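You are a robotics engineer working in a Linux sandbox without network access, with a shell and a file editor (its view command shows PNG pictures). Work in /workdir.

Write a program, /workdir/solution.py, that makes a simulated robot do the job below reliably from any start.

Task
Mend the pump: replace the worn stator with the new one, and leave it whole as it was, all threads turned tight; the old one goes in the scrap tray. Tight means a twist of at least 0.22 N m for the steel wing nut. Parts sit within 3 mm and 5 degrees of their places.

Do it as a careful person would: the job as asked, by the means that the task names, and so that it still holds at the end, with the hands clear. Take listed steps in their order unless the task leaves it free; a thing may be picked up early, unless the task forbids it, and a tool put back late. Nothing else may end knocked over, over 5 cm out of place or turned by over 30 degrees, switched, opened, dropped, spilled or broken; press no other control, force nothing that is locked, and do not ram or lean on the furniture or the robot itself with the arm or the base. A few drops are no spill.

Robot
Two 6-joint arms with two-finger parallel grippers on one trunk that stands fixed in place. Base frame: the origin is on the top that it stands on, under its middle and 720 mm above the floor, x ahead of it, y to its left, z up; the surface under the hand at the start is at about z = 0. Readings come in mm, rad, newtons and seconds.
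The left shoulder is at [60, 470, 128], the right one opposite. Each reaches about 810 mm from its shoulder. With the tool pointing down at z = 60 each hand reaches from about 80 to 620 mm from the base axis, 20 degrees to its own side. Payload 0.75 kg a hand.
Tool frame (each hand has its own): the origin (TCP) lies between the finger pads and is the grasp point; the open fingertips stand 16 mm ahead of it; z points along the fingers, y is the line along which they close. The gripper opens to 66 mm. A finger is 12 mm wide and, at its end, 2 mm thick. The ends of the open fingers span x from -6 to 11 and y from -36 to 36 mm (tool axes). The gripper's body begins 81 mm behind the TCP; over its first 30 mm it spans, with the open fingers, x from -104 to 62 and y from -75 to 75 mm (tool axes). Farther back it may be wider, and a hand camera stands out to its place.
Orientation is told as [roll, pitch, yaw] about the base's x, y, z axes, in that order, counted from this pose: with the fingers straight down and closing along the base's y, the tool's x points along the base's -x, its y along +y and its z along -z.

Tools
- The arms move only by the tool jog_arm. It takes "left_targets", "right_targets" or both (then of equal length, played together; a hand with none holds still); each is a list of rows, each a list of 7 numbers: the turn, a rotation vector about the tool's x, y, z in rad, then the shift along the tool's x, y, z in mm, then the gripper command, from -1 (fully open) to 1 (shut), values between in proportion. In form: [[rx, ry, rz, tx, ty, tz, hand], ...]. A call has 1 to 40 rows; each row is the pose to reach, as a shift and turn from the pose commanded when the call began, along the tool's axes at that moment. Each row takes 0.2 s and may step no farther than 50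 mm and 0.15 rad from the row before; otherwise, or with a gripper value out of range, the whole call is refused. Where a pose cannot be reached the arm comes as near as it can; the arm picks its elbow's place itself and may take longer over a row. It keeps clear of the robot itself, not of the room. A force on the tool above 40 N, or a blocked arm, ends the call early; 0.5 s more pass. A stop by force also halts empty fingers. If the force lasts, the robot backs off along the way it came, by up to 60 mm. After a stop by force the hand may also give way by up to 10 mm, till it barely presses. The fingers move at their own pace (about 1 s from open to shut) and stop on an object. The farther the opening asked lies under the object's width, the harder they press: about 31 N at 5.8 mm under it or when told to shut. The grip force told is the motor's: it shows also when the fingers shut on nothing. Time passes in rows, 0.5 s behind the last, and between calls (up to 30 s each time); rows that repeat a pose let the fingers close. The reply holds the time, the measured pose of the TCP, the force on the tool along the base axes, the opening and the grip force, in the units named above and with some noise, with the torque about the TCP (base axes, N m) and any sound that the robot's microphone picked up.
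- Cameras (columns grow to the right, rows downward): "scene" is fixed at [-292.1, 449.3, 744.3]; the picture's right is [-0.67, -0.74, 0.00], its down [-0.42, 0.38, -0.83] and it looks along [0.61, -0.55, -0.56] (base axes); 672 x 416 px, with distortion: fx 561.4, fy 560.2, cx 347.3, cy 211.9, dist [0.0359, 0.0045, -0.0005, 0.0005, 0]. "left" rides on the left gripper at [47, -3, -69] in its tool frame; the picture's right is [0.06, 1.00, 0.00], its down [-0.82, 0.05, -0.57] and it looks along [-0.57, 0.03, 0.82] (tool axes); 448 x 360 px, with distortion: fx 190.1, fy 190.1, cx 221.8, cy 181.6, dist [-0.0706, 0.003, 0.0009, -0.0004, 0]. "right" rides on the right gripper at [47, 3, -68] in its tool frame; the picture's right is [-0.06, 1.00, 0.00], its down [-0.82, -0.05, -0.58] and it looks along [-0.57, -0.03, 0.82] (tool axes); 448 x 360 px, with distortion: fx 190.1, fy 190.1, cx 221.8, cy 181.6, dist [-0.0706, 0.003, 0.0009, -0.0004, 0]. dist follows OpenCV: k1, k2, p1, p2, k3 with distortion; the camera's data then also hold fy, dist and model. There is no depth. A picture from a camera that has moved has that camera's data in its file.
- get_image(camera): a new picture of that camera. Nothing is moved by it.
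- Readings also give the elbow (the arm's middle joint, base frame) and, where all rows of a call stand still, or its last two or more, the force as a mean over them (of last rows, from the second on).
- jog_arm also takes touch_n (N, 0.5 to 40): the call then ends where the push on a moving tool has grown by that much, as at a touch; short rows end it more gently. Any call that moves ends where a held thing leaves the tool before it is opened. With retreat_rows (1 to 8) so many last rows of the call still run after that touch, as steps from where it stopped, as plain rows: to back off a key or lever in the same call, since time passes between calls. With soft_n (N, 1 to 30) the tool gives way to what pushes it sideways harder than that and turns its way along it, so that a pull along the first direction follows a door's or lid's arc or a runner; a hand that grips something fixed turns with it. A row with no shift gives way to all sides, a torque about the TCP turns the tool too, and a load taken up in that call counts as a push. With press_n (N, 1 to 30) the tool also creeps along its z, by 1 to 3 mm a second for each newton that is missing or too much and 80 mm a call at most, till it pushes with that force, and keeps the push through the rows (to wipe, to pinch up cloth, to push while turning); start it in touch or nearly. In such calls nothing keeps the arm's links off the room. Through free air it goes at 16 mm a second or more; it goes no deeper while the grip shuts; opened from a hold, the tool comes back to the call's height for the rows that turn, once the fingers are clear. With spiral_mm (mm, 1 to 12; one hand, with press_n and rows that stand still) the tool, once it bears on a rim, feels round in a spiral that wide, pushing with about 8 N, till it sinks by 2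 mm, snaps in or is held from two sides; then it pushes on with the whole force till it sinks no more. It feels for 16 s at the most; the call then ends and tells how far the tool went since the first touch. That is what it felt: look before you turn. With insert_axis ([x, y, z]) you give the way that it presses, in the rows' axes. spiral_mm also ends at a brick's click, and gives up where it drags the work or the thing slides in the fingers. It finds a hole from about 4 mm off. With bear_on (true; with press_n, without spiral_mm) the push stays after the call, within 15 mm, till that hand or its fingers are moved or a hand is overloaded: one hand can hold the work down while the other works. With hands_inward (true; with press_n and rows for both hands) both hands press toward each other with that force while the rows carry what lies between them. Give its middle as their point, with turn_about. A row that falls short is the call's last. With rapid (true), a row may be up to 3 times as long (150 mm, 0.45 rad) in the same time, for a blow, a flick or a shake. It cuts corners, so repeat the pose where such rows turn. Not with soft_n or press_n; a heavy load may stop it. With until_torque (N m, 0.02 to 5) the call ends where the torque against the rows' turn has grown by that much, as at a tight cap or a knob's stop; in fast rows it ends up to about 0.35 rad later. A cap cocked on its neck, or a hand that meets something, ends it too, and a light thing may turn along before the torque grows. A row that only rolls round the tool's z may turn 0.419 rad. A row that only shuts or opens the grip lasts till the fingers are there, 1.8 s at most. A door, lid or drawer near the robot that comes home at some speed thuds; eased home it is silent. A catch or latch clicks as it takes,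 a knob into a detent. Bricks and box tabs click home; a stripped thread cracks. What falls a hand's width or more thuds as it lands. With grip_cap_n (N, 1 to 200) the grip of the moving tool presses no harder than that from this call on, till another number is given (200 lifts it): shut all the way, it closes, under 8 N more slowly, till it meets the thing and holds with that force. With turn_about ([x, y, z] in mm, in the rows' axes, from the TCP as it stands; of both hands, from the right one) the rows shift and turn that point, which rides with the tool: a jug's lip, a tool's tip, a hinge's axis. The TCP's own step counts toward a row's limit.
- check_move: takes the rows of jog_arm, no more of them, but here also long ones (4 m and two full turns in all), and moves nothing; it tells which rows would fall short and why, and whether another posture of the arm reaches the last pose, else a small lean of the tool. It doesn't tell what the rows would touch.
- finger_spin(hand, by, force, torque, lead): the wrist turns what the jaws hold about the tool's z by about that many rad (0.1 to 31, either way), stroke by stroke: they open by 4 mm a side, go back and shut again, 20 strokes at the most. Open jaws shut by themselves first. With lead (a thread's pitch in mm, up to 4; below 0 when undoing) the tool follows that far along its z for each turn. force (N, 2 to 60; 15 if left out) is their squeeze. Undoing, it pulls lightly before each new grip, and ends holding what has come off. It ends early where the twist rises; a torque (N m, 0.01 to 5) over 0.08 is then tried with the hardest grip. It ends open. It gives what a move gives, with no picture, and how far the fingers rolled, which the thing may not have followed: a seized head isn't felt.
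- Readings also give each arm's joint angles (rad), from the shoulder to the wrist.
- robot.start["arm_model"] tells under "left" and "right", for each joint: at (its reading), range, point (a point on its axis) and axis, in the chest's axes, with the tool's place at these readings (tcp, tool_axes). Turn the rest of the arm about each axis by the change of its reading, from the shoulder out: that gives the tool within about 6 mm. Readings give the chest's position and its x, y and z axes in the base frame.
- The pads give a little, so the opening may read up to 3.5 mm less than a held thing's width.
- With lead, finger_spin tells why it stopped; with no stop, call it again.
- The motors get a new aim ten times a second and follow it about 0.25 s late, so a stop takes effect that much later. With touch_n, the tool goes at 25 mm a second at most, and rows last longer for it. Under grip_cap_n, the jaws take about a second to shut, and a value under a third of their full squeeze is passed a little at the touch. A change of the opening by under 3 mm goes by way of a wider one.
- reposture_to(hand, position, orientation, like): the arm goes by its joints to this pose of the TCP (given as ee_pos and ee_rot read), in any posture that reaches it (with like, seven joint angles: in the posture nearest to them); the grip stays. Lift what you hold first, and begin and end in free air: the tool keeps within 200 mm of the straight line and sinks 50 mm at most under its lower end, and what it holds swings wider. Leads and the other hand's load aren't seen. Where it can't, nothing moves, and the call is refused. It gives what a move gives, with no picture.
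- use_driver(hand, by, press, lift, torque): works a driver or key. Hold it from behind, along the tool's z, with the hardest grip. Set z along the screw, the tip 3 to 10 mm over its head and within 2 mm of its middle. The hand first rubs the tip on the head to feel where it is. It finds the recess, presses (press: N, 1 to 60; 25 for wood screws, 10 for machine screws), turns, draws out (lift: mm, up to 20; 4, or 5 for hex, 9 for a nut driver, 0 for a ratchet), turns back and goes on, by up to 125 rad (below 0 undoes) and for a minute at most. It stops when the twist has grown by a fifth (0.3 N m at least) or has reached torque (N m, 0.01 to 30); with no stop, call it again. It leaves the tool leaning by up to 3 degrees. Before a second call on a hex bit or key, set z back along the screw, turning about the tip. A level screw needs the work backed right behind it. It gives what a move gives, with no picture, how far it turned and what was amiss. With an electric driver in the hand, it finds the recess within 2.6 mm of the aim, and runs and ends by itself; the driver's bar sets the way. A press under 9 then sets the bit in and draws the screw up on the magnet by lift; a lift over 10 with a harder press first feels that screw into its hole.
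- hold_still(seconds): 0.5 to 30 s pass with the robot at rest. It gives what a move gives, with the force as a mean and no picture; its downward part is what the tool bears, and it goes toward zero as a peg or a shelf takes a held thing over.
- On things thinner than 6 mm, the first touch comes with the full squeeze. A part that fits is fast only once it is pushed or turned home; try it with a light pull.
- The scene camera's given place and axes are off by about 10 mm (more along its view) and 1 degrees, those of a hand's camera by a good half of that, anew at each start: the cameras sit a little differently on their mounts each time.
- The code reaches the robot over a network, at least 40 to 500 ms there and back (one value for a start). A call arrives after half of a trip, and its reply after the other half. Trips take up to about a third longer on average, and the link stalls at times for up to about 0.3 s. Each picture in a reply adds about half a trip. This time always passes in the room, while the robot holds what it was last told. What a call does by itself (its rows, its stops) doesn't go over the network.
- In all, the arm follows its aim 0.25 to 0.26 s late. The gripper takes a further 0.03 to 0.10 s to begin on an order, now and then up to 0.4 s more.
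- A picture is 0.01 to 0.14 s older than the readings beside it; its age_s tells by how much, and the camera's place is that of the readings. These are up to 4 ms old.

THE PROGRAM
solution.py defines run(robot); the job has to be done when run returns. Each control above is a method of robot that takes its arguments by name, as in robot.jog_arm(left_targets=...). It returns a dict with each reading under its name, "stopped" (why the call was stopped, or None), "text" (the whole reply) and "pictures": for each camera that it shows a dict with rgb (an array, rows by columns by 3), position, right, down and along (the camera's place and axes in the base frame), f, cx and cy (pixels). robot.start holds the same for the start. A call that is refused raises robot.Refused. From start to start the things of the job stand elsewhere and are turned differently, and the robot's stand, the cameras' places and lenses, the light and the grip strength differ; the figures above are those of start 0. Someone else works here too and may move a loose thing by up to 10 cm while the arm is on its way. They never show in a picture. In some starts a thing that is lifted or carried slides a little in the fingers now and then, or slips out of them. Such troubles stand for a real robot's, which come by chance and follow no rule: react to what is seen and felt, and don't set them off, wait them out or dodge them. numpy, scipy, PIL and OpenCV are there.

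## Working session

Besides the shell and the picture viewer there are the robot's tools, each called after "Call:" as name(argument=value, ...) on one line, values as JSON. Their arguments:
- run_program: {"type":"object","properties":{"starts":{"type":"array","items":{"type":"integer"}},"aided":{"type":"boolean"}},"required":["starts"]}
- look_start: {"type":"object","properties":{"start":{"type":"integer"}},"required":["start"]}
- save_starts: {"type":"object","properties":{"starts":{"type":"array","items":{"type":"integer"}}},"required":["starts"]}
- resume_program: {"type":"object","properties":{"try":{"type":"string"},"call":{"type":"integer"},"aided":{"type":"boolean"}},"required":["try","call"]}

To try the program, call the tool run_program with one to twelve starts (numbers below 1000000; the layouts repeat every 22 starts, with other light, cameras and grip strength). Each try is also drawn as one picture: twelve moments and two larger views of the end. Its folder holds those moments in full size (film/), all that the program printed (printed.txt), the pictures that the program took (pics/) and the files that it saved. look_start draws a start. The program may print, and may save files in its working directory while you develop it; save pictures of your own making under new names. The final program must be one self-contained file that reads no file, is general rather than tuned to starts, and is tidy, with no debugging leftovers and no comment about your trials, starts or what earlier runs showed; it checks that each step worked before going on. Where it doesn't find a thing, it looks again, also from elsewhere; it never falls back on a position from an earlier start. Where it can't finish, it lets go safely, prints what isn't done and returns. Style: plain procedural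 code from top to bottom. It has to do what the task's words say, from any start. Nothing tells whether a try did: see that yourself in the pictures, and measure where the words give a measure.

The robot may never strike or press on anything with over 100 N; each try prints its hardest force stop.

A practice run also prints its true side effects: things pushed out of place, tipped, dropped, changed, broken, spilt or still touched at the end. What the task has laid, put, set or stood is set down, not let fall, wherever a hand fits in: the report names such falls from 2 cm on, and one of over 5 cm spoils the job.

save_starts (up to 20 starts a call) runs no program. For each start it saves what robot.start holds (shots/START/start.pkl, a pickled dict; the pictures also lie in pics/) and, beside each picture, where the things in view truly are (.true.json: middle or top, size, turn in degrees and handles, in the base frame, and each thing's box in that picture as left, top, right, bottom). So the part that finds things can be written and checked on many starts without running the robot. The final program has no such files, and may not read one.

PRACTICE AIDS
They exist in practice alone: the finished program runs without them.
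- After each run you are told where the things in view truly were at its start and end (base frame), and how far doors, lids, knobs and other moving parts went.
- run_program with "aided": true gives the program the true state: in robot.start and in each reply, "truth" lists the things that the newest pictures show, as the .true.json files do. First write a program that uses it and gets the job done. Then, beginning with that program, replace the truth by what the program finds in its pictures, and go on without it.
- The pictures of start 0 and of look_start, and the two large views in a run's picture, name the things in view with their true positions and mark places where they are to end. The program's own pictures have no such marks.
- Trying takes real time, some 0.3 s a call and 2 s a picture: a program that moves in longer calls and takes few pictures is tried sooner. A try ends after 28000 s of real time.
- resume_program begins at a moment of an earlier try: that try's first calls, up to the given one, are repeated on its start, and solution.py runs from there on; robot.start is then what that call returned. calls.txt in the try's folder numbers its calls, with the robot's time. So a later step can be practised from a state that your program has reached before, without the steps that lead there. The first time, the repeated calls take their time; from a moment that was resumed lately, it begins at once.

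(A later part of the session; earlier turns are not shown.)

View /tmp/m.png

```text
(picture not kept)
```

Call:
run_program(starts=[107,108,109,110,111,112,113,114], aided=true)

```text
start 107: the program ran to its end; ended at 945 s after 599 calls; force stops 0; side effects: none; picture: runs/026_start107/film.png
truly, at the start (base frame, mm): new stator middle [315.0, 184.0, 36.0], turned -77.0 degrees; pump seal ring middle [277.0, -50.0, 122.0], turned -90.0 degrees; pump outlet flange middle [277.0, -50.0, 153.0], turned -90.0 degrees; steel wing nut middle [277.0, 12.0, 151.0], turned -90.0 degrees; steel wing nut middle [277.0, -112.0, 151.0], turned -90.0 degrees; worn stator middle [277.0, -50.0, 80.0], turned -90.0 degrees; scrap tray top [180.0, -256.0, 4.0], turned -120.0 degrees; scrap tray middle [180.0, -256.0, 20.0], turned -120.0 degrees; mould yoke middle [325.0, 319.0, 9.0], turned -90.0 degrees; mould yoke middle [325.0, 375.0, 9.0], turned -90.0 degrees
truly, at the end (base frame, mm): new stator middle [277.0, -51.0, 80.0], turned -93.0 degrees; pump seal ring middle [277.0, -51.0, 122.0], turned -105.0 degrees; pump outlet flange middle [276.0, -51.0, 154.0], turned -90.0 degrees; steel wing nut middle [277.0, 12.0, 151.0], turned -136.0 degrees; steel wing nut middle [277.0, -112.0, 152.0], turned 14.0 degrees; worn stator middle [180.0, -257.0, 40.0], turned -91.0 degrees; scrap tray middle [180.0, -256.0, 20.0], turned -120.0 degrees; mould partition middle [242.0, 437.0, 29.0], turned -90.0 degrees; mould yoke middle [325.0, 319.0, 9.0], turned -90.0 degrees; mould yoke middle [325.0, 375.0, 9.0], turned -90.0 degrees; mould partition middle [328.0, 437.0, 29.0], turned -90.0 degrees; mould partition middle [242.0, 479.0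, 29.0], turned -90.0 degrees; mould partition middle [328.0, 479.0, 29.0], turned -90.0 degrees; mould partition middle [242.0, 521.0, 29.0], turned -90.0 degrees; mould partition middle [328.0, 521.0, 29.0], turned -90.0 degrees; mould partition middle [242.0, 563.0, 29.0], turned -90.0 degrees
 0.0] T[277, -112] foot 140 yaw 15 tilt 0
    tight 1.30 0.46 14.10 [1.1 -1.5 -0.4] [0.1 0.1 -1.4 0.0 0.1 0.0] T[277, -112] foot 140 yaw 14 tilt 0
    turned 1.29
    look right False 0.77 [0.1 0.1 -0.0] [-0.2 -0.1 0.1]
    recognise right wing nut 1 0.80 [275.3 -113.4 140.0] 103.53
    left [275.3 -113.4 140.0] 103.53 [1.1 -0.6 0.0 0.5 1.4 8.2] T[277, -112] foot 140 yaw 14 tilt 0
    travel right [274.2 -113.3 206.9] [274.2 -113.3 225.0] [229.6 -300.0 298.0] [229.6 -300.0 298.0] head 68.75 room 25.49 slack 157.05
      arrived None [1.5 0.2 5.7] aim-read [-1.5 -0.1 -0.7] droop 0.00
    travel left [229.2 300.9 303.2] [229.2 300.9 303.2] [276.2 10.1 225.0] [276.2 10.1 208.8] head -137.31 room 29.18 slack 17.57
      arrived None [-0.2 -2.1 1.6] aim-read [0.1 2.1 3.4] droop 0.00
    look left False 0.82 [0.1 -0.0 -0.1] [0.0 -0.2 -0.3]
    recognise left wing nut 1 0.84 [276.6 10.4 139.3] -46.03
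      lower [1.0 5.8] F [2.3 -4.4 1.5] borne -0.50
      lower [2.6 1.8] F [2.8 -5.2 1.8] borne 0.05
      lower [1.1 0.9] F [1.8 -4.1 0.4] borne -1.40
    look left False 0.80 [0.0 0.0 0.1] [-0.2 0.0 -0.3]
    recognise left wing nut 1 0.81 [276.6 10.4 139.2] -46.06
      lower [0.7 17.0] F [2.3 -4.2 0.5] borne 0.10
      lower [0.5 7.6] F [2.8 -4.7 0.6] borne 0.15
      lower [0.7 4.6] F [2.1 -4.4 1.4] borne 0.90
      lower [1.2 4.2] F [-0.9 0.6 0.1] borne -0.45
      lower [1.0 3.9] F [2.3 -2.3 0.7] borne 0.15
      lower [0.2 -0.5] F [1.9 -4.1 0.0] borne -0.55
    at grip -0.18 -0.09 -0.50 T[277, 12] foot 140 yaw -136 tilt 0
    tstroke 139.11 1.74 143.03 14.20 [1.3 -0.6 3.2] 0.11 stopped in row 8 (left hand): the torque grew by the amount asked; the commanded pose is now the measured one [0.0 0.0 0.0 0.0 0.0 0.0] T[277, 12] foot 140 yaw -136 tilt 0
    tight 1.74 0.11 14.20 [1.3 -0.6 3.2] [0.0 0.0 0.0 0.0 0.0 0.0] T[277, 12] foot 140 yaw -136 tilt 0
    tight 1.78 0.36 14.30 [0.0 -0.7 4.2] [0.1 0.0 -1.3 0.0 0.0 0.0] T[277, 12] foot 140 yaw -136 tilt 0
    tight 1.81 0.47 14.30 [-0.9 1.7 3.7] [0.1 0.0 -1.4 0.0 -0.1 -0.1] T[277, 12] foot 140 yaw -136 tilt 0
    turned 0.49
    look left False 0.78 [-0.0 0.1 0.1] [0.4 0.2 0.4]
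    recognise left wing nut 1 0.83 [276.6 10.4 139.1] -46.58
    left [276.6 10.4 139.1] -46.58 [-0.0 0.0 -0.6 1.5 -1.5 -1.0] T[277, 12] foot 140 yaw -136 tilt 0
    travel left [276.8 10.1 244.8] [230.0 300.0 298.0] head -68.75 room 51.06 slack 158.64
      arrived None [-3.0 -1.2 5.7] aim-read [3.0 1.2 -0.8] droop 0.00
The pump is mended.

start 108: the program ran to its end; ended at 1165 s after 603 calls; force stops 0; side effects: none; picture: runs/026_start108/film.png
truly, at the start (base frame, mm): new stator middle [168.0, 158.0, 36.0], turned -126.0 degrees; pump seal ring middle [277.0, -50.0, 122.0], turned -90.0 degrees; pump outlet flange middle [277.0, -50.0, 153.0], turned -90.0 degrees; steel wing nut middle [277.0, 12.0, 151.0], turned -90.0 degrees; steel wing nut middle [277.0, -112.0, 151.0], turned -90.0 degrees; worn stator middle [277.0, -50.0, 80.0], turned -90.0 degrees; scrap tray top [269.0, -323.0, 4.0], turned -107.0 degrees; mould partition middle [328.0, 479.0, 29.0], turned -90.0 degrees; mould partition middle [328.0, 437.0, 29.0], turned -90.0 degrees; mould partition middle [242.0, 479.0, 29.0], turned -90.0 degrees; mould partition middle [328.0, 521.0, 29.0], turned -90.0 degrees; mould partition middle [242.0, 437.0, 29.0], turned -90.0 degrees; mould partition middle [242.0, 521.0, 29.0], turned -90.0 degrees; mould partition middle [328.0, 563.0, 29.0], turned -90.0 degrees; mould partition middle [242.0, 563.0, 29.0], turned -90.0 degrees; mould yoke middle [325.0, 375.0, 9.0], turned -90.0 degrees
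truly, at the end (base frame, mm): new stator middle [277.0, -50.0, 80.0], turned -107.0 degrees; pump seal ring middle [276.0, -50.0, 122.0], turned -90.0 degrees; pump outlet flange middle [276.0, -50.0, 153.0], turned -90.0 degrees; steel wing nut middle [277.0, 12.0, 151.0], turned -124.0 degrees; steel wing nut middle [277.0, -112.0, 152.0], turned -5.0 degrees; worn stator middle [268.0, -323.0, 40.0], turned -121.0 degrees; scrap tray top [269.0, -323.0, 4.0], turned -107.0 degrees; scrap tray middle [269.0, -323.0, 20.0], turned -107.0 degrees; mould yoke middle [325.0, 319.0, 9.0], turned -90.0 degrees; mould yoke middle [325.0, 375.0, 9.0], turned -90.0 degrees; mould partition middle [328.0, 437.0, 29.0], turned -90.0 degrees; mould partition middle [328.0, 479.0, 29.0], turned -90.0 degrees; mould partition middle [242.0, 521.0, 29.0], turned -90.0 degrees; mould partition middle [328.0, 521.0, 29.0], turned -90.0 degrees; mould partition middle [242.0, 563.0, 29.0], turned -90.0 degrees; pump leaflet middle [544.0, -386.0, 133.0], turned -74.0 degrees
 -0.1 0.1 0.0] T[277, -112] foot 140 yaw -3 tilt 0
    tight 1.62 0.46 14.10 [0.5 -1.7 3.1] [-0.1 0.0 -1.8 -0.1 0.1 0.0] T[277, -112] foot 140 yaw -4 tilt 0
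    turned 1.53
    look right False 0.76 [0.1 -0.0 0.1] [-0.3 0.2 0.8]
    recognise right wing nut 1 0.77 [274.7 -115.2 140.0] 84.87
    left [274.7 -115.2 140.0] 84.87 [1.0 -0.6 -0.3 -0.0 0.1 7.5] T[277, -112] foot 140 yaw -5 tilt 0
    travel right [274.5 -114.0 205.7] [274.5 -114.0 225.0] [230.0 -299.9 297.9] [230.0 -299.9 297.9] head 68.75 room 24.18 slack 153.44
      arrived None [0.9 0.4 4.6] aim-read [-0.9 -0.4 0.4] droop 0.00
    travel left [228.3 302.3 300.9] [228.3 302.3 300.9] [275.5 8.3 225.0] [275.5 8.3 209.0] head -124.76 room 29.09 slack 14.07
      arrived None [0.9 -1.7 -1.1] aim-read [-0.8 1.6 6.1] droop 0.00
    look left False 0.82 [0.1 0.0 0.1] [0.3 0.1 -0.0]
    recognise left wing nut 1 0.77 [276.0 8.8 139.5] -34.04
      lower [0.9 6.3] F [2.1 -6.0 0.7] borne -0.10
      lower [0.5 3.0] F [2.9 -5.1 0.8] borne 0.05
      lower [0.4 1.9] F [1.8 -5.1 1.3] borne 0.50
      lower [0.4 1.7] F [0.3 -3.7 1.5] borne 0.70
      lower [1.2 1.7] F [2.0 -2.9 0.1] borne -0.70
      lower [1.3 -0.0] F [2.3 -4.4 1.4] borne 0.60
    look left False 0.79 [0.0 0.1 -0.0] [0.1 -0.2 0.0]
    recognise left wing nut 1 0.74 [276.0 8.8 139.5] -33.91
      lower [0.2 16.2] F [2.1 -2.7 0.9] borne -0.50
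      lower [0.2 6.0] F [1.8 -3.6 1.6] borne 0.45
      lower [0.5 -0.2] F [1.2 -4.7 1.1] borne -0.30
    at grip 0.54 -0.05 -0.19 T[277, 12] foot 140 yaw -124 tilt 0
    tstroke 139.40 1.51 142.95 14.10 [0.7 0.4 3.3] -0.05 stopped in row 8 (left hand): the torque grew by the amount asked; the commanded pose is now the measured one [0.0 0.0 0.0 0.0 0.0 0.0] T[277, 12] foot 140 yaw -124 tilt 0
    tight 1.51 -0.05 14.10 [0.7 0.4 3.3] [0.0 0.0 0.0 0.0 0.0 0.0] T[277, 12] foot 140 yaw -124 tilt 0
    tight 1.54 0.33 14.10 [-0.7 0.0 1.1] [0.1 0.1 -1.6 0.0 0.0 0.0] T[277, 12] foot 140 yaw -124 tilt 0
    tight 1.58 0.48 14.00 [-1.1 0.3 -0.1] [0.1 0.0 -1.7 0.1 0.0 0.0] T[277, 12] foot 140 yaw -124 tilt 0
    turned 0.47
    look left False 0.78 [-0.0 -0.0 -0.1] [0.1 -0.0 0.3]
    recognise left wing nut 1 0.75 [275.8 8.8 139.4] -34.39
    left [275.8 8.8 139.4] -34.39 [0.1 0.1 -0.1 1.4 -1.9 -2.1] T[277, 12] foot 140 yaw -124 tilt 0
    travel left [275.8 7.5 244.6] [230.4 300.1 297.9] head -68.75 room 51.87 slack 157.63
      arrived None [-3.6 -0.2 5.8] aim-read [3.5 0.3 -0.7] droop 0.00
The pump is mended.

start 109: the program ran to its end; ended at 1262 s after 622 calls; force stops 0; side effects: none; picture: runs/026_start109/film.png
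truly, at the start (base frame, mm): new stator middle [186.0, 158.0, 36.0], turned -120.0 degrees; pump seal ring middle [277.0, -50.0, 122.0], turned -90.0 degrees; pump outlet flange middle [277.0, -50.0, 153.0], turned -90.0 degrees; steel wing nut middle [277.0, 12.0, 151.0], turned -90.0 degrees; steel wing nut middle [277.0, -112.0, 151.0], turned -90.0 degrees; worn stator middle [277.0, -50.0, 80.0], turned -90.0 degrees; scrap tray top [262.0, -255.0, 4.0], turned -85.0 degrees; mould partition middle [328.0, 479.0, 29.0], turned -90.0 degrees; mould partition middle [328.0, 437.0, 29.0], turned -90.0 degrees; mould partition middle [328.0, 521.0, 29.0], turned -90.0 degrees; mould partition middle [242.0, 479.0, 29.0], turned -90.0 degrees; mould partition middle [242.0, 437.0, 29.0], turned -90.0 degrees; mould partition middle [242.0, 521.0, 29.0], turned -90.0 degrees; mould partition middle [328.0, 563.0, 29.0], turned -90.0 degrees; mould partition middle [242.0, 563.0, 29.0], turned -90.0 degrees; scrap tray middle [262.0, -255.0, 20.0], turned -85.0 degrees
truly, at the end (base frame, mm): new stator middle [277.0, -51.0, 80.0], turned -105.0 degrees; pump seal ring middle [277.0, -49.0, 122.0], turned -90.0 degrees; pump outlet flange middle [277.0, -49.0, 153.0], turned -90.0 degrees; steel wing nut middle [277.0, 12.0, 151.0], turned -121.0 degrees; steel wing nut middle [277.0, -112.0, 152.0], turned -17.0 degrees; worn stator middle [262.0, -254.0, 40.0], turned -114.0 degrees; scrap tray top [262.0, -255.0, 4.0], turned -85.0 degrees; scrap tray middle [262.0, -255.0, 20.0], turned -85.0 degrees; mould yoke middle [325.0, 319.0, 9.0], turned -90.0 degrees; mould partition middle [242.0, 437.0, 29.0], turned -90.0 degrees; mould yoke middle [325.0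, 375.0, 9.0], turned -90.0 degrees; mould partition middle [328.0, 437.0, 29.0], turned -90.0 degrees; mould partition middle [242.0, 479.0, 29.0], turned -90.0 degrees; mould partition middle [328.0, 479.0, 29.0], turned -90.0 degrees; mould partition middle [242.0, 521.0, 29.0], turned -90.0 degrees; mould partition middle [328.0, 521.0, 29.0], turned -90.0 degrees
2 0.48 14.00 [-0.5 -1.2 -2.5] [-0.1 -0.0 -1.8 0.0 0.1 0.0] T[277, -112] foot 140 yaw -17 tilt 0
    turned 1.67
    look right False 0.69 [0.1 -0.1 0.1] [0.2 -0.3 0.3]
    recognise right wing nut 1 0.76 [272.5 -110.9 139.8] 73.00
    left [272.5 -110.9 139.8] 73.00 [0.8 -0.6 -0.5 0.1 0.6 9.4] T[277, -112] foot 140 yaw -17 tilt 0
    travel right [272.0 -111.2 209.2] [272.0 -111.2 225.0] [229.9 -300.2 298.1] [229.9 -300.2 298.1] head 68.75 room 28.05 slack 160.30
      arrived None [2.3 -0.6 5.8] aim-read [-2.4 0.5 -0.9] droop 0.00
    travel left [227.8 301.8 302.8] [227.8 301.8 302.8] [272.0 12.9 225.0] [272.0 12.9 209.0] head -121.80 room 29.15 slack 15.15
      arrived None [0.8 -2.9 -3.0] aim-read [-0.8 2.9 8.0] droop 0.00
    look left False 0.82 [0.1 0.0 0.2] [-0.1 -0.0 0.1]
    recognise left wing nut 1 0.81 [272.4 13.3 139.5] -31.35
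      lower [0.4 8.7] F [2.2 -4.4 1.1] borne -0.80
      lower [0.3 3.6] F [2.5 -4.4 2.4] borne 0.90
      lower [0.3 2.4] F [2.3 -4.6 0.6] borne -1.30
      lower [0.4 0.9] F [0.8 -4.0 1.2] borne -0.30
    look left False 0.81 [0.0 0.0 0.0] [-0.0 -0.3 0.4]
    recognise left wing nut 1 0.81 [272.4 13.2 139.6] -31.34
      lower [0.3 17.0] F [1.8 -2.9 0.2] borne -1.00
      lower [0.7 8.5] F [2.3 -3.7 0.1] borne -0.60
      lower [0.6 3.3] F [2.6 -2.7 0.4] borne 0.20
      lower [0.6 3.1] F [3.0 -3.2 0.6] borne 0.30
      lower [0.3 2.4] F [1.9 -2.4 0.2] borne -0.10
      lower [0.7 0.7] F [0.4 -3.5 -0.6] borne -0.90
    at grip 0.34 -0.57 0.65 T[277, 12] foot 140 yaw -121 tilt 0
    tstroke 139.47 1.48 144.00 14.00 [1.4 0.8 0.2] 0.00 stopped in row 7 (left hand): the torque grew by the amount asked; the commanded pose is now the measured one [0.0 0.0 0.0 0.0 0.0 0.0] T[277, 12] foot 140 yaw -121 tilt 0
    tight 1.48 0.00 14.00 [1.4 0.8 0.2] [0.0 0.0 0.0 0.0 0.0 0.0] T[277, 12] foot 140 yaw -121 tilt 0
    tight 1.51 0.40 14.10 [-1.3 2.3 1.1] [-0.0 -0.0 -1.2 0.1 0.0 0.0] T[277, 12] foot 140 yaw -121 tilt 0
    tight 1.55 0.49 14.00 [-1.5 -0.5 0.0] [0.0 -0.1 -1.6 0.2 0.1 0.0] T[277, 12] foot 140 yaw -121 tilt 0
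    turned 0.46
    look left False 0.82 [-0.0 -0.1 -0.1] [0.1 0.2 -0.4]
    recognise left wing nut 1 0.83 [272.3 13.4 139.4] -31.26
    left [272.3 13.4 139.4] -31.26 [0.1 -0.1 -0.6 1.1 -2.7 -2.0] T[277, 12] foot 140 yaw -121 tilt 0
    travel left [273.3 14.2 245.0] [229.9 299.8 298.1] head -68.75 room 53.43 slack 151.35
      arrived None [-3.0 -1.5 4.4] aim-read [3.0 1.6 0.6] droop 0.00
The pump is mended.

start 110: the program ran to its end; ended at 1054 s after 648 calls; force stops 0; side effects: none; picture: runs/026_start110/film.png
truly, at the start (base frame, mm): new stator middle [370.0, 200.0, 36.0], turned -101.0 degrees; pump seal ring middle [277.0, 0.0, 122.0], turned -90.0 degrees; pump outlet flange middle [277.0, 0.0, 153.0], turned -90.0 degrees; steel wing nut middle [277.0, 62.0, 151.0], turned -90.0 degrees; steel wing nut middle [277.0, -62.0, 151.0], turned -90.0 degrees; worn stator middle [277.0, 0.0, 80.0], turned -90.0 degrees; scrap tray top [219.0, -249.0, 4.0], turned -120.0 degrees; scrap tray middle [219.0, -249.0, 20.0], turned -120.0 degrees; mould yoke middle [325.0, 369.0, 9.0], turned -90.0 degrees
truly, at the end (base frame, mm): new stator middle [277.0, 0.0, 80.0], turned -114.0 degrees; pump seal ring middle [277.0, 1.0, 122.0], turned -74.0 degrees; pump outlet flange middle [277.0, 1.0, 153.0], turned -90.0 degrees; steel wing nut middle [277.0, 62.0, 151.0], turned -129.0 degrees; steel wing nut middle [277.0, -62.0, 152.0], turned -23.0 degrees; worn stator middle [218.0, -251.0, 40.0], turned -91.0 degrees; scrap tray top [219.0, -249.0, 4.0], turned -120.0 degrees; scrap tray middle [219.0, -249.0, 20.0], turned -120.0 degrees; mould yoke middle [325.0, 369.0, 9.0], turned -90.0 degrees; mould yoke middle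 [325.0, 425.0, 9.0], turned -90.0 degrees; mould partition middle [242.0, 487.0, 29.0], turned -90.0 degrees; mould partition middle [328.0, 487.0, 29.0], turned -90.0 degrees; mould partition middle [242.0, 529.0, 29.0], turned -90.0 degrees; mould partition middle [328.0, 529.0, 29.0], turned -90.0 degrees; pump leaflet middle [537.0, -417.0, 133.0], turned -88.0 degrees; mould partition middle [328.0, 571.0, 29.0], turned -90.0 degrees
.8 -0.2]
    recognise right wing nut 1 0.73 [281.7 -57.0 139.8] 68.21
    left [281.7 -57.0 139.8] 68.21 [0.7 -0.5 -0.5 1.6 0.2 6.9] T[277, -62] foot 140 yaw -23 tilt 0
    travel right [280.7 -55.5 207.2] [280.7 -55.5 225.0] [229.8 -299.9 298.1] [229.8 -299.9 298.1] head 68.75 room 25.97 slack 165.67
      arrived None [1.7 1.0 6.0] aim-read [-1.8 -0.9 -1.0] droop 0.00
    travel left [228.1 300.7 302.8] [228.1 300.7 302.8] [278.3 66.7 225.0] [278.3 66.7 208.8] head -129.34 room 29.15 slack 52.31
      arrived None [0.8 0.0 8.0] aim-read [-0.8 0.0 -3.0] droop 0.00
    look left False 0.79 [0.1 -0.0 -0.0] [-0.2 -0.1 -0.0]
    recognise left wing nut 1 0.83 [278.6 67.1 139.3] -37.76
      lower [0.2 17.3] F [0.5 -0.1 1.0] borne -0.10
      lower [1.1 4.2] F [1.7 -1.8 0.6] borne -0.45
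      lower [1.2 3.7] F [0.3 -0.3 1.0] borne 0.00
      lower [0.2 -0.3] F [1.1 -2.2 1.2] borne 0.20
    look left False 0.79 [0.0 0.0 -0.0] [-0.3 -0.4 -0.1]
    recognise left wing nut 1 0.84 [278.6 67.1 139.3] -37.42
      lower [0.8 15.2] F [1.3 -1.3 0.7] borne -0.50
      lower [2.3 7.7] F [0.9 -1.8 0.4] borne -0.55
      lower [0.7 4.6] F [-0.3 -1.0 1.3] borne 0.60
      lower [0.3 3.8] F [0.0 -1.6 0.9] borne -0.05
      lower [1.6 1.7] F [0.3 0.8 0.6] borne -0.35
      lower [1.0 1.4] F [1.0 0.0 0.6] borne -0.10
      lower [0.5 -1.0] F [0.0 0.3 1.1] borne 0.40
    at grip -0.54 0.09 -1.02 T[277, 62] foot 140 yaw -129 tilt 0
    tstroke 139.18 1.62 141.78 14.00 [-0.6 1.0 1.5] -0.04 stopped in row 8 (left hand): the torque grew by the amount asked; the commanded pose is now the measured one [0.0 0.0 0.0 0.0 0.0 0.0] T[277, 62] foot 140 yaw -129 tilt 0
    tight 1.62 -0.04 14.00 [-0.6 1.0 1.5] [0.0 0.0 0.0 0.0 0.0 0.0] T[277, 62] foot 140 yaw -129 tilt 0
    tight 1.66 0.25 14.00 [0.4 0.0 2.5] [0.0 -0.0 -1.3 0.0 -0.1 0.0] T[277, 62] foot 140 yaw -129 tilt 0
    tight 1.69 0.41 14.00 [0.3 -1.0 -3.2] [0.1 0.0 -1.6 0.1 0.0 -0.1] T[277, 62] foot 140 yaw -129 tilt 0
    tight 1.73 0.59 14.10 [-1.1 -0.5 -0.8] [0.0 -0.0 -1.8 0.2 0.0 0.0] T[277, 62] foot 140 yaw -129 tilt 0
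    turned 0.45
    look left False 0.78 [-0.2 0.1 0.1] [0.9 0.8 0.5]
    recognise left wing nut 1 0.80 [278.6 67.1 139.2] -37.57
    left [278.6 67.1 139.2] -37.57 [-1.1 -0.7 -0.1 1.4 -0.6 10.0] T[277, 62] foot 140 yaw -129 tilt 0
    travel left [278.5 68.8 252.0] [230.2 300.1 298.1] head -68.75 room 59.40 slack 151.13
      arrived None [-1.4 -2.2 5.2] aim-read [1.4 2.2 -0.1] droop 0.00
The pump is mended.

start 111: the program ran to its end; ended at 1039 s after 609 calls; force stops 0; side effects: none; picture: runs/026_start111/film.png
truly, at the start (base frame, mm): new stator middle [244.0, 181.0, 36.0], turned -68.0 degrees; pump outlet flange middle [277.0, -50.0, 153.0], turned -90.0 degrees; steel wing nut middle [277.0, 12.0, 151.0], turned -90.0 degrees; steel wing nut middle [277.0, -112.0, 151.0], turned -90.0 degrees; worn stator middle [277.0, -50.0, 80.0], turned -90.0 degrees; scrap tray top [370.0, -260.0, 4.0], turned -120.0 degrees; mould partition middle [328.0, 479.0, 29.0], turned -90.0 degrees; mould partition middle [328.0, 437.0, 29.0], turned -90.0 degrees; mould partition middle [328.0, 521.0, 29.0], turned -90.0 degrees; mould partition middle [242.0, 479.0, 29.0], turned -90.0 degrees; mould partition middle [242.0, 437.0, 29.0], turned -90.0 degrees; mould partition middle [242.0, 521.0, 29.0], turned -90.0 degrees; mould partition middle [328.0, 563.0, 29.0], turned -90.0 degrees; mould partition middle [242.0, 563.0, 29.0], turned -90.0 degrees; mould yoke middle [325.0, 375.0, 9.0], turned -90.0 degrees; mould yoke middle [325.0, 319.0, 9.0], turned -90.0 degrees
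truly, at the end (base frame, mm): new stator middle [277.0, -50.0, 80.0], turned -72.0 degrees; pump outlet flange middle [277.0, -51.0, 153.0], turned -91.0 degrees; steel wing nut middle [277.0, 12.0, 151.0], turned -123.0 degrees; steel wing nut middle [277.0, -112.0, 152.0], turned -52.0 degrees; worn stator middle [372.0, -263.0, 40.0], turned -120.0 degrees; scrap tray top [370.0, -260.0, 4.0], turned -120.0 degrees; mould yoke middle [325.0, 319.0, 9.0], turned -90.0 degrees; mould yoke middle [325.0, 375.0, 9.0], turned -90.0 degrees; mould partition middle [328.0, 437.0, 29.0], turned -90.0 degrees; scrap tray middle [370.0, -260.0, 20.0], turned -120.0 degrees; mould partition middle [242.0, 479.0, 29.0], turned -90.0 degrees; mould partition middle [328.0, 479.0, 29.0], turned -90.0 degrees; mould partition middle [242.0, 521.0, 29.0], turned -90.0 degrees; mould partition middle [328.0, 521.0, 29.0], turned -90.0 degrees; mould partition middle [242.0, 563.0, 29.0], turned -90.0 degrees; mould partition middle [328.0, 563.0, 29.0], turned -90.0 degrees
 0.15 13.90 [-1.3 -0.2 1.8] [0.0 0.0 0.0 0.0 0.0 0.0] T[277, -112] foot 140 yaw -52 tilt 0
    tight 2.51 0.54 13.90 [0.2 -1.4 2.5] [0.1 -0.0 -1.5 0.0 0.1 0.0] T[277, -112] foot 140 yaw -52 tilt 0
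    turned 2.21
    look right False 0.68 [0.2 -0.1 -0.0] [0.2 -0.7 0.2]
    recognise right wing nut 1 0.79 [276.8 -113.5 139.9] 37.79
    left [276.8 -113.5 139.9] 37.79 [0.7 -0.8 -0.1 1.0 0.4 9.0] T[277, -112] foot 140 yaw -52 tilt 0
    travel right [277.2 -112.2 204.2] [277.2 -112.2 225.0] [229.8 -299.9 298.0] [229.8 -299.9 298.0] head 68.75 room 22.71 slack 156.45
      arrived None [0.3 0.7 4.6] aim-read [-0.3 -0.7 0.4] droop 0.00
    travel left [227.8 301.8 302.2] [227.8 301.8 302.2] [276.3 10.1 225.0] [276.3 10.1 208.8] head -123.77 room 29.19 slack 17.99
      arrived None [0.6 -1.3 -1.5] aim-read [-0.6 1.3 6.5] droop 0.00
    look left False 0.80 [0.1 0.0 -0.1] [0.0 -0.1 -0.4]
    recognise left wing nut 1 0.78 [276.6 10.6 139.3] -33.23
      lower [1.7 5.9] F [2.3 -4.1 0.5] borne -1.00
      lower [1.5 2.8] F [2.0 -4.6 0.4] borne -0.60
      lower [1.1 0.8] F [1.5 -4.0 1.5] borne 1.00
    look left False 0.80 [-0.1 -0.0 0.1] [0.0 0.2 0.2]
    recognise left wing nut 1 0.78 [276.7 10.6 139.3] -32.43
      lower [1.0 19.0] F [-0.2 -0.3 -0.7] borne -2.20
      lower [1.9 12.1] F [2.1 -2.5 1.6] borne 1.20
      lower [1.4 6.2] F [-0.1 1.2 -1.2] borne -2.70
      lower [0.9 6.1] F [0.0 1.7 0.2] borne -0.20
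      lower [1.5 3.0] F [-0.5 -1.4 0.3] borne -0.10
      lower [0.5 2.1] F [0.2 0.0 0.5] borne 0.20
      lower [0.3 0.7] F [1.0 -1.3 1.5] borne 1.20
    at grip 0.06 0.27 0.66 T[277, 12] foot 140 yaw -123 tilt 0
    tstroke 139.23 1.41 143.26 14.30 [-0.1 0.0 -0.2] 0.02 stopped in row 8 (left hand): the torque grew by the amount asked; the commanded pose is now the measured one [0.0 0.0 0.0 0.0 0.0 0.0] T[277, 12] foot 140 yaw -123 tilt 0
    tight 1.41 0.02 14.30 [-0.1 0.0 -0.2] [0.0 0.0 0.0 0.0 0.0 0.0] T[277, 12] foot 140 yaw -123 tilt 0
    tight 1.45 0.48 14.40 [-1.6 -2.2 1.7] [0.0 0.0 -1.1 0.1 0.0 0.0] T[277, 12] foot 140 yaw -123 tilt 0
    turned 0.46
    look left False 0.79 [-0.0 -0.0 -0.0] [0.0 -0.1 -0.1]
    recognise left wing nut 1 0.85 [276.7 10.5 139.2] -32.85
    left [276.7 10.5 139.2] -32.85 [0.1 0.2 -0.4 0.7 -2.7 -2.6] T[277, 12] foot 140 yaw -123 tilt 0
    travel left [278.1 11.7 244.7] [230.2 300.1 298.0] head -68.75 room 53.46 slack 157.70
      arrived None [-0.2 0.0 5.4] aim-read [0.2 -0.0 -0.4] droop 0.00
The pump is mended.

start 112: the program ran to its end; ended at 1051 s after 623 calls; force stops 0; side effects: none; picture: runs/026_start112/film.png
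truly, at the start (base frame, mm): new stator middle [167.0, 153.0, 36.0], turned -101.0 degrees; pump seal ring middle [277.0, -50.0, 122.0], turned -90.0 degrees; pump outlet flange middle [277.0, -50.0, 153.0], turned -90.0 degrees; steel wing nut middle [277.0, 12.0, 151.0], turned -90.0 degrees; steel wing nut middle [277.0, -112.0, 151.0], turned -90.0 degrees; worn stator middle [277.0, -50.0, 80.0], turned -90.0 degrees; scrap tray top [315.0, -291.0, 4.0], turned -54.0 degrees; mould partition middle [328.0, 479.0, 29.0], turned -90.0 degrees; mould partition middle [328.0, 437.0, 29.0], turned -90.0 degrees; mould partition middle [328.0, 521.0, 29.0], turned -90.0 degrees; mould partition middle [242.0, 479.0, 29.0], turned -90.0 degrees; mould partition middle [242.0, 437.0, 29.0], turned -90.0 degrees; mould partition middle [242.0, 521.0, 29.0], turned -90.0 degrees; mould partition middle [328.0, 563.0, 29.0], turned -90.0 degrees; mould partition middle [242.0, 563.0, 29.0], turned -90.0 degrees; scrap tray middle [315.0, -291.0, 20.0], turned -54.0 degrees
truly, at the end (base frame, mm): new stator middle [277.0, -51.0, 80.0], turned -85.0 degrees; pump seal ring middle [277.0, -51.0, 122.0], turned -90.0 degrees; pump outlet flange middle [277.0, -50.0, 153.0], turned -90.0 degrees; steel wing nut middle [277.0, 12.0, 151.0], turned -124.0 degrees; steel wing nut middle [277.0, -112.0, 152.0], turned -8.0 degrees; worn stator middle [315.0, -294.0, 40.0], turned -114.0 degrees; scrap tray top [315.0, -291.0, 4.0], turned -54.0 degrees; scrap tray middle [315.0, -291.0, 20.0], turned -54.0 degrees; mould yoke middle [325.0, 319.0, 9.0], turned -90.0 degrees; mould partition middle [242.0, 437.0, 29.0], turned -90.0 degrees; mould yoke middle [325.0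, 375.0, 9.0], turned -90.0 degrees; mould partition middle [328.0, 437.0, 29.0], turned -90.0 degrees; mould partition middle [242.0, 479.0, 29.0], turned -90.0 degrees; mould partition middle [328.0, 479.0, 29.0], turned -90.0 degrees; mould partition middle [242.0, 521.0, 29.0], turned -90.0 degrees; mould partition middle [328.0, 521.0, 29.0], turned -90.0 degrees
t 1.77 0.43 15.00 [0.1 -2.2 -1.1] [-0.0 0.1 -1.6 0.0 0.2 0.0] T[277, -112] foot 140 yaw -5 tilt 0
    tight 1.81 0.46 15.10 [0.2 -0.6 -0.8] [0.0 0.1 -1.3 0.0 0.2 0.0] T[277, -112] foot 140 yaw -7 tilt 0
    turned 1.68
    look right False 0.71 [0.2 -0.1 0.1] [-0.8 -0.2 1.2]
    recognise right wing nut 1 0.74 [275.2 -107.7 140.0] 83.12
    left [275.2 -107.7 140.0] 83.12 [1.3 -0.6 -0.1 -0.9 0.5 9.2] T[277, -112] foot 140 yaw -8 tilt 0
    travel right [277.5 -106.5 205.9] [277.5 -106.5 225.0] [229.8 -300.0 297.9] [229.8 -300.0 297.9] head 68.75 room 24.34 slack 160.62
      arrived None [1.6 2.0 4.4] aim-read [-1.7 -2.0 0.6] droop 0.00
    travel left [229.7 302.7 303.8] [229.7 302.7 303.8] [273.3 15.7 225.0] [273.3 15.7 208.7] head -124.63 room 29.25 slack 16.57
      arrived None [1.1 -0.6 3.0] aim-read [-1.1 0.7 2.0] droop 0.00
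    look left False 0.80 [-0.1 0.1 0.2] [0.0 0.3 0.2]
    recognise left wing nut 1 0.79 [273.6 16.2 139.3] -33.38
      lower [0.4 5.3] F [1.5 -1.8 -0.4] borne -1.60
      lower [1.2 2.8] F [1.5 -4.0 0.6] borne 0.20
      lower [1.1 1.0] F [1.7 -3.1 1.2] borne 0.60
    look left False 0.82 [0.0 0.0 0.1] [-0.0 0.2 0.5]
    recognise left wing nut 1 0.80 [273.6 16.2 139.4] -32.93
      lower [1.2 19.1] F [1.8 -3.6 0.7] borne -0.50
      lower [1.6 7.3] F [1.9 -4.2 0.1] borne -0.85
      lower [0.9 6.9] F [0.9 -0.5 1.3] borne 0.60
      lower [1.0 2.8] F [1.3 -3.0 0.5] borne -0.20
      lower [0.6 0.1] F [1.7 -3.8 0.5] borne -0.10
    at grip -0.22 -0.57 0.08 T[277, 12] foot 140 yaw -124 tilt 0
    tstroke 139.28 1.50 143.25 14.10 [0.6 -1.6 3.7] 0.10 stopped in row 8 (left hand): the torque grew by the amount asked; the commanded pose is now the measured one [0.0 0.0 0.0 0.0 0.0 0.0] T[277, 12] foot 140 yaw -124 tilt 0
    tight 1.50 0.10 14.10 [0.6 -1.6 3.7] [0.0 0.0 0.0 0.0 0.0 0.0] T[277, 12] foot 140 yaw -124 tilt 0
    tight 1.54 0.36 14.10 [0.2 -1.6 2.7] [0.1 0.0 -1.3 0.1 0.1 0.0] T[277, 12] foot 140 yaw -124 tilt 0
    tight 1.57 0.49 14.40 [-1.3 0.3 5.3] [0.1 0.0 -1.4 0.3 0.1 0.0] T[277, 12] foot 140 yaw -124 tilt 0
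    turned 0.48
    look left False 0.80 [-0.1 0.1 -0.1] [0.6 0.5 0.2]
    recognise left wing nut 1 0.83 [273.5 16.4 139.3] -33.76
    left [273.5 16.4 139.3] -33.76 [-0.1 0.1 -0.3 1.0 -1.7 -1.8] T[277, 12] foot 140 yaw -124 tilt 0
    travel left [275.6 16.7 243.7] [230.2 300.0 297.9] head -68.75 room 51.81 slack 152.59
      arrived None [-0.0 -1.2 5.9] aim-read [0.0 1.2 -0.9] droop 0.00
The pump is mended.

start 113: the program ran to its end; ended at 1062 s after 656 calls; force stops 0; side effects: none; picture: runs/026_start113/film.png
truly, at the start (base frame, mm): new stator middle [214.0, 215.0, 36.0], turned -106.0 degrees; pump seal ring middle [277.0, 0.0, 122.0], turned -90.0 degrees; pump outlet flange middle [277.0, 0.0, 153.0], turned -90.0 degrees; steel wing nut middle [277.0, 62.0, 151.0], turned -90.0 degrees; steel wing nut middle [277.0, -62.0, 151.0], turned -90.0 degrees; worn stator middle [277.0, 0.0, 80.0], turned -90.0 degrees; scrap tray top [323.0, -268.0, 4.0], turned -84.0 degrees; scrap tray middle [323.0, -268.0, 20.0], turned -84.0 degrees; mould yoke middle [325.0, 369.0, 9.0], turned -90.0 degrees
truly, at the end (base frame, mm): new stator middle [277.0, 1.0, 80.0], turned -106.0 degrees; pump seal ring middle [277.0, 1.0, 122.0], turned -90.0 degrees; pump outlet flange middle [276.0, 1.0, 153.0], turned -90.0 degrees; steel wing nut middle [277.0, 62.0, 151.0], turned -103.0 degrees; steel wing nut middle [277.0, -62.0, 152.0], turned -21.0 degrees; worn stator middle [323.0, -267.0, 40.0], turned -114.0 degrees; scrap tray top [323.0, -267.0, 4.0], turned -84.0 degrees; scrap tray middle [323.0, -267.0, 20.0], turned -84.0 degrees; mould yoke middle [325.0, 369.0, 9.0], turned -90.0 degrees; mould yoke middle [325.0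, 425.0, 9.0], turned -90.0 degrees; mould partition middle [328.0, 487.0, 29.0], turned -90.0 degrees; mould partition middle [328.0, 529.0, 29.0], turned -90.0 degrees; pump leaflet middle [602.0, -398.0, 133.0], turned -86.0 degrees
0] [273.4 -59.2 225.0] [229.8 -300.0 298.1] [229.8 -300.0 298.1] head 68.75 room 20.51 slack 157.95
      arrived None [1.0 0.1 6.9] aim-read [-1.0 -0.1 -1.9] droop 0.00
    travel left [229.9 300.9 302.4] [229.9 300.9 302.4] [274.0 63.1 209.0] [274.0 63.1 209.0] head -102.87 room 29.15 slack 56.21
      arrived None [0.1 0.2 4.4] aim-read [-0.1 -0.2 0.6] droop 0.00
    look left False 0.76 [-0.0 0.0 0.1] [-0.2 0.5 0.3]
    recognise left wing nut 1 0.74 [274.1 63.5 139.5] -12.75
      lower [1.8 14.0] F [0.3 -1.3 1.0] borne 3.20
      lower [0.2 1.2] F [2.1 -2.4 0.7] borne 1.30
      lower [0.2 -4.3] F [1.6 -2.6 0.8] borne 0.10
    look left False 0.74 [0.1 0.0 -0.0] [-0.1 -0.1 0.1]
    recognise left wing nut 1 0.72 [274.1 63.3 139.6] -12.44
      lower [0.4 11.9] F [2.0 -3.3 0.9] borne 0.10
      lower [0.3 6.7] F [2.0 -3.0 0.6] borne -0.25
      lower [0.3 4.3] F [1.7 -1.4 0.3] borne -0.50
      lower [0.4 1.2] F [1.5 -2.2 0.8] borne 0.10
      lower [2.6 1.4] F [-0.5 1.4 -0.8] borne -1.60
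      lower [0.9 2.5] F [-1.1 3.5 -1.1] borne -1.90
      lower [0.1 1.9] F [-1.2 1.9 0.2] borne -0.60
      lower [0.8 1.0] F [-1.5 1.2 0.2] borne -0.60
    at grip 0.40 0.64 0.98 T[277, 62] foot 140 yaw -103 tilt 0
    tstroke 139.52 1.12 142.80 14.30 [0.7 1.5 0.5] 0.03 stopped in row 8 (left hand): the torque grew by the amount asked; the commanded pose is now the measured one [0.0 0.0 0.0 0.0 0.0 0.0] T[277, 62] foot 140 yaw -103 tilt 0
    tight 1.12 0.03 14.30 [0.7 1.5 0.5] [0.0 0.0 0.0 0.0 0.0 0.0] T[277, 62] foot 140 yaw -103 tilt 0
    tight 1.16 0.25 14.30 [-1.1 0.5 0.9] [0.0 -0.1 -0.9 0.1 0.0 0.0] T[277, 62] foot 140 yaw -103 tilt 0
    tight 1.19 0.28 14.40 [-1.1 -0.5 0.9] [0.0 -0.1 -0.9 0.1 0.0 0.0] T[277, 62] foot 140 yaw -103 tilt 0
    tight 1.23 0.26 14.50 [-0.5 0.1 -0.3] [0.1 -0.1 -1.1 0.2 0.0 0.0] T[277, 62] foot 140 yaw -103 tilt 0
    tight 1.26 0.28 14.60 [-1.5 0.8 1.3] [-0.0 -0.2 -1.3 0.2 -0.1 0.0] T[277, 62] foot 140 yaw -103 tilt 0
    tight 1.30 0.49 14.70 [-1.1 0.1 1.1] [0.0 -0.1 -1.8 0.3 -0.1 0.0] T[277, 62] foot 140 yaw -103 tilt 0
    turned 0.46
    look left False 0.75 [-0.1 0.0 -0.0] [0.4 0.1 -0.3]
    recognise left wing nut 1 0.75 [274.0 63.7 139.5] -12.71
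    left [274.0 63.7 139.5] -12.71 [-1.0 -0.4 -0.1 1.0 -0.7 9.4] T[277, 62] foot 140 yaw -103 tilt 0
    travel left [271.6 63.6 251.8] [230.2 300.0 298.1] head -68.75 room 60.53 slack 156.09
      arrived None [-1.0 -0.8 4.2] aim-read [1.0 0.8 0.8] droop 0.00
The pump is mended.

start 114: the program ran to its end; ended at 1179 s after 643 calls; force stops 0; side effects: none; picture: runs/026_start114/film.png
truly, at the start (base frame, mm): new stator middle [262.0, 150.0, 36.0], turned -81.0 degrees; pump outlet flange middle [277.0, -50.0, 153.0], turned -90.0 degrees; steel wing nut middle [277.0, 12.0, 151.0], turned -90.0 degrees; steel wing nut middle [277.0, -112.0, 151.0], turned -90.0 degrees; worn stator middle [277.0, -50.0, 80.0], turned -90.0 degrees; scrap tray top [232.0, -282.0, 4.0], turned -64.0 degrees; mould partition middle [328.0, 479.0, 29.0], turned -90.0 degrees; mould partition middle [328.0, 437.0, 29.0], turned -90.0 degrees; mould partition middle [328.0, 521.0, 29.0], turned -90.0 degrees; mould partition middle [242.0, 479.0, 29.0], turned -90.0 degrees; mould partition middle [242.0, 437.0, 29.0], turned -90.0 degrees; mould partition middle [242.0, 521.0, 29.0], turned -90.0 degrees; mould partition middle [328.0, 563.0, 29.0], turned -90.0 degrees; mould partition middle [242.0, 563.0, 29.0], turned -90.0 degrees; mould yoke middle [325.0, 375.0, 9.0], turned -90.0 degrees; scrap tray middle [232.0, -282.0, 20.0], turned -64.0 degrees
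truly, at the end (base frame, mm): new stator middle [278.0, -51.0, 80.0], turned -77.0 degrees; pump outlet flange middle [278.0, -50.0, 154.0], turned -90.0 degrees; steel wing nut middle [277.0, 12.0, 151.0], turned 155.0 degrees; steel wing nut middle [277.0, -112.0, 152.0], turned 68.0 degrees; worn stator middle [232.0, -280.0, 40.0], turned -109.0 degrees; scrap tray middle [232.0, -282.0, 20.0], turned -64.0 degrees; mould partition middle [242.0, 437.0, 29.0], turned -90.0 degrees; mould yoke middle [325.0, 319.0, 9.0], turned -90.0 degrees; mould yoke middle [325.0, 375.0, 9.0], turned -90.0 degrees; mould partition middle [328.0, 437.0, 29.0], turned -90.0 degrees; mould partition middle [242.0, 479.0, 29.0], turned -90.0 degrees; mould partition middle [328.0, 479.0, 29.0], turned -90.0 degrees; mould partition middle [242.0, 521.0, 29.0], turned -90.0 degrees; mould partition middle [328.0, 521.0, 29.0], turned -90.0 degrees; mould partition middle [242.0, 563.0, 29.0], turned -90.0 degrees; mould partition middle [328.0, 563.0, 29.0], turned -90.0 degrees
] F [2.9 -4.9 1.2] borne -0.10
      lower [0.3 1.5] F [1.5 -3.1 1.2] borne -0.05
      lower [1.7 1.7] F [-0.2 0.9 -0.7] borne -1.95
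      lower [1.1 2.6] F [-0.8 3.5 -1.3] borne -2.55
      lower [0.1 4.0] F [-1.0 4.1 -1.5] borne -2.75
      lower [1.7 3.9] F [0.3 -0.9 1.1] borne -0.15
      lower [1.2 2.8] F [0.5 -1.2 0.9] borne -0.35
      lower [1.1 1.1] F [-0.6 0.4 -0.2] borne -1.45
      lower [1.3 0.0] F [-0.3 1.2 -0.1] borne -1.30
    look left False 0.82 [-0.0 0.0 0.0] [-0.0 -0.1 -0.3]
    recognise left wing nut 1 0.76 [275.1 11.9 139.2] 66.24
      lower [1.5 11.3] F [0.1 -2.1 0.9] borne 1.00
      lower [0.8 0.9] F [1.1 -3.2 0.9] borne 0.50
    at grip -0.03 -0.81 0.91 T[277, 12] foot 139 yaw 156 tilt 0
    tstroke 139.12 -0.30 142.35 14.20 [-1.3 1.5 1.2] -0.03 stopped in row 8 (left hand): the torque grew by the amount asked; the commanded pose is now the measured one [0.0 0.0 0.0 0.0 0.0 0.0] T[277, 12] foot 139 yaw 156 tilt 0
    tight -0.30 -0.03 14.20 [-1.3 1.5 1.2] [0.0 0.0 0.0 0.0 0.0 0.0] T[277, 12] foot 139 yaw 156 tilt 0
    tight -0.27 0.28 14.20 [-0.8 0.4 -0.8] [0.1 -0.1 -1.1 0.0 0.0 0.0] T[277, 12] foot 139 yaw 156 tilt 0
    tight -0.23 0.28 14.30 [-0.6 0.5 0.3] [0.0 0.0 -1.1 0.0 0.1 -0.1] T[277, 12] foot 139 yaw 156 tilt 0
    tight -0.20 0.28 14.50 [0.1 -1.4 1.3] [0.0 -0.0 -1.3 -0.1 0.2 -0.1] T[277, 12] foot 139 yaw 156 tilt 0
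    tight -0.16 0.28 15.00 [-0.1 -2.2 1.6] [0.1 -0.0 -1.1 -0.3 0.5 0.1] T[277, 12] foot 139 yaw 156 tilt 0
    tight -0.13 0.44 15.10 [-0.7 -1.6 0.9] [0.1 0.0 -1.7 -0.3 0.6 0.1] T[277, 12] foot 139 yaw 156 tilt 0
    tstroke 139.12 -0.11 142.30 14.80 [0.6 -2.2 1.2] 0.18 stopped in row 2 (left hand): the torque grew by the amount asked; the commanded pose is now the measured one [0.0 0.0 0.0 0.0 0.0 0.0] T[277, 12] foot 139 yaw 155 tilt 0
    tight -0.11 0.18 14.80 [0.6 -2.2 1.2] [0.0 0.0 0.0 0.0 0.0 0.0] T[277, 12] foot 139 yaw 155 tilt 0
    tight -0.08 0.73 14.70 [-1.4 0.7 0.5] [0.1 -0.1 -1.4 0.0 0.0 0.1] T[277, 12] foot 139 yaw 155 tilt 0
    turned 0.44
    look left False 0.73 [0.1 0.0 -0.0] [0.2 -0.2 -0.1]
    recognise left wing nut 1 0.55 [275.2 11.7 139.1] 52.01
    recognise left wing nut 3 0.82 [275.2 11.7 139.1] 64.97
    left [275.2 11.7 139.1] 64.97 [-0.1 0.0 -0.1 -0.2 -2.4 -1.7] T[277, 12] foot 139 yaw 155 tilt 0
    travel left [277.1 9.8 242.5] [230.4 300.0 298.1] head -68.75 room 56.95 slack 156.10
      arrived None [-0.1 0.0 5.8] aim-read [0.1 -0.0 -0.9] droop 0.00
The pump is mended.
```

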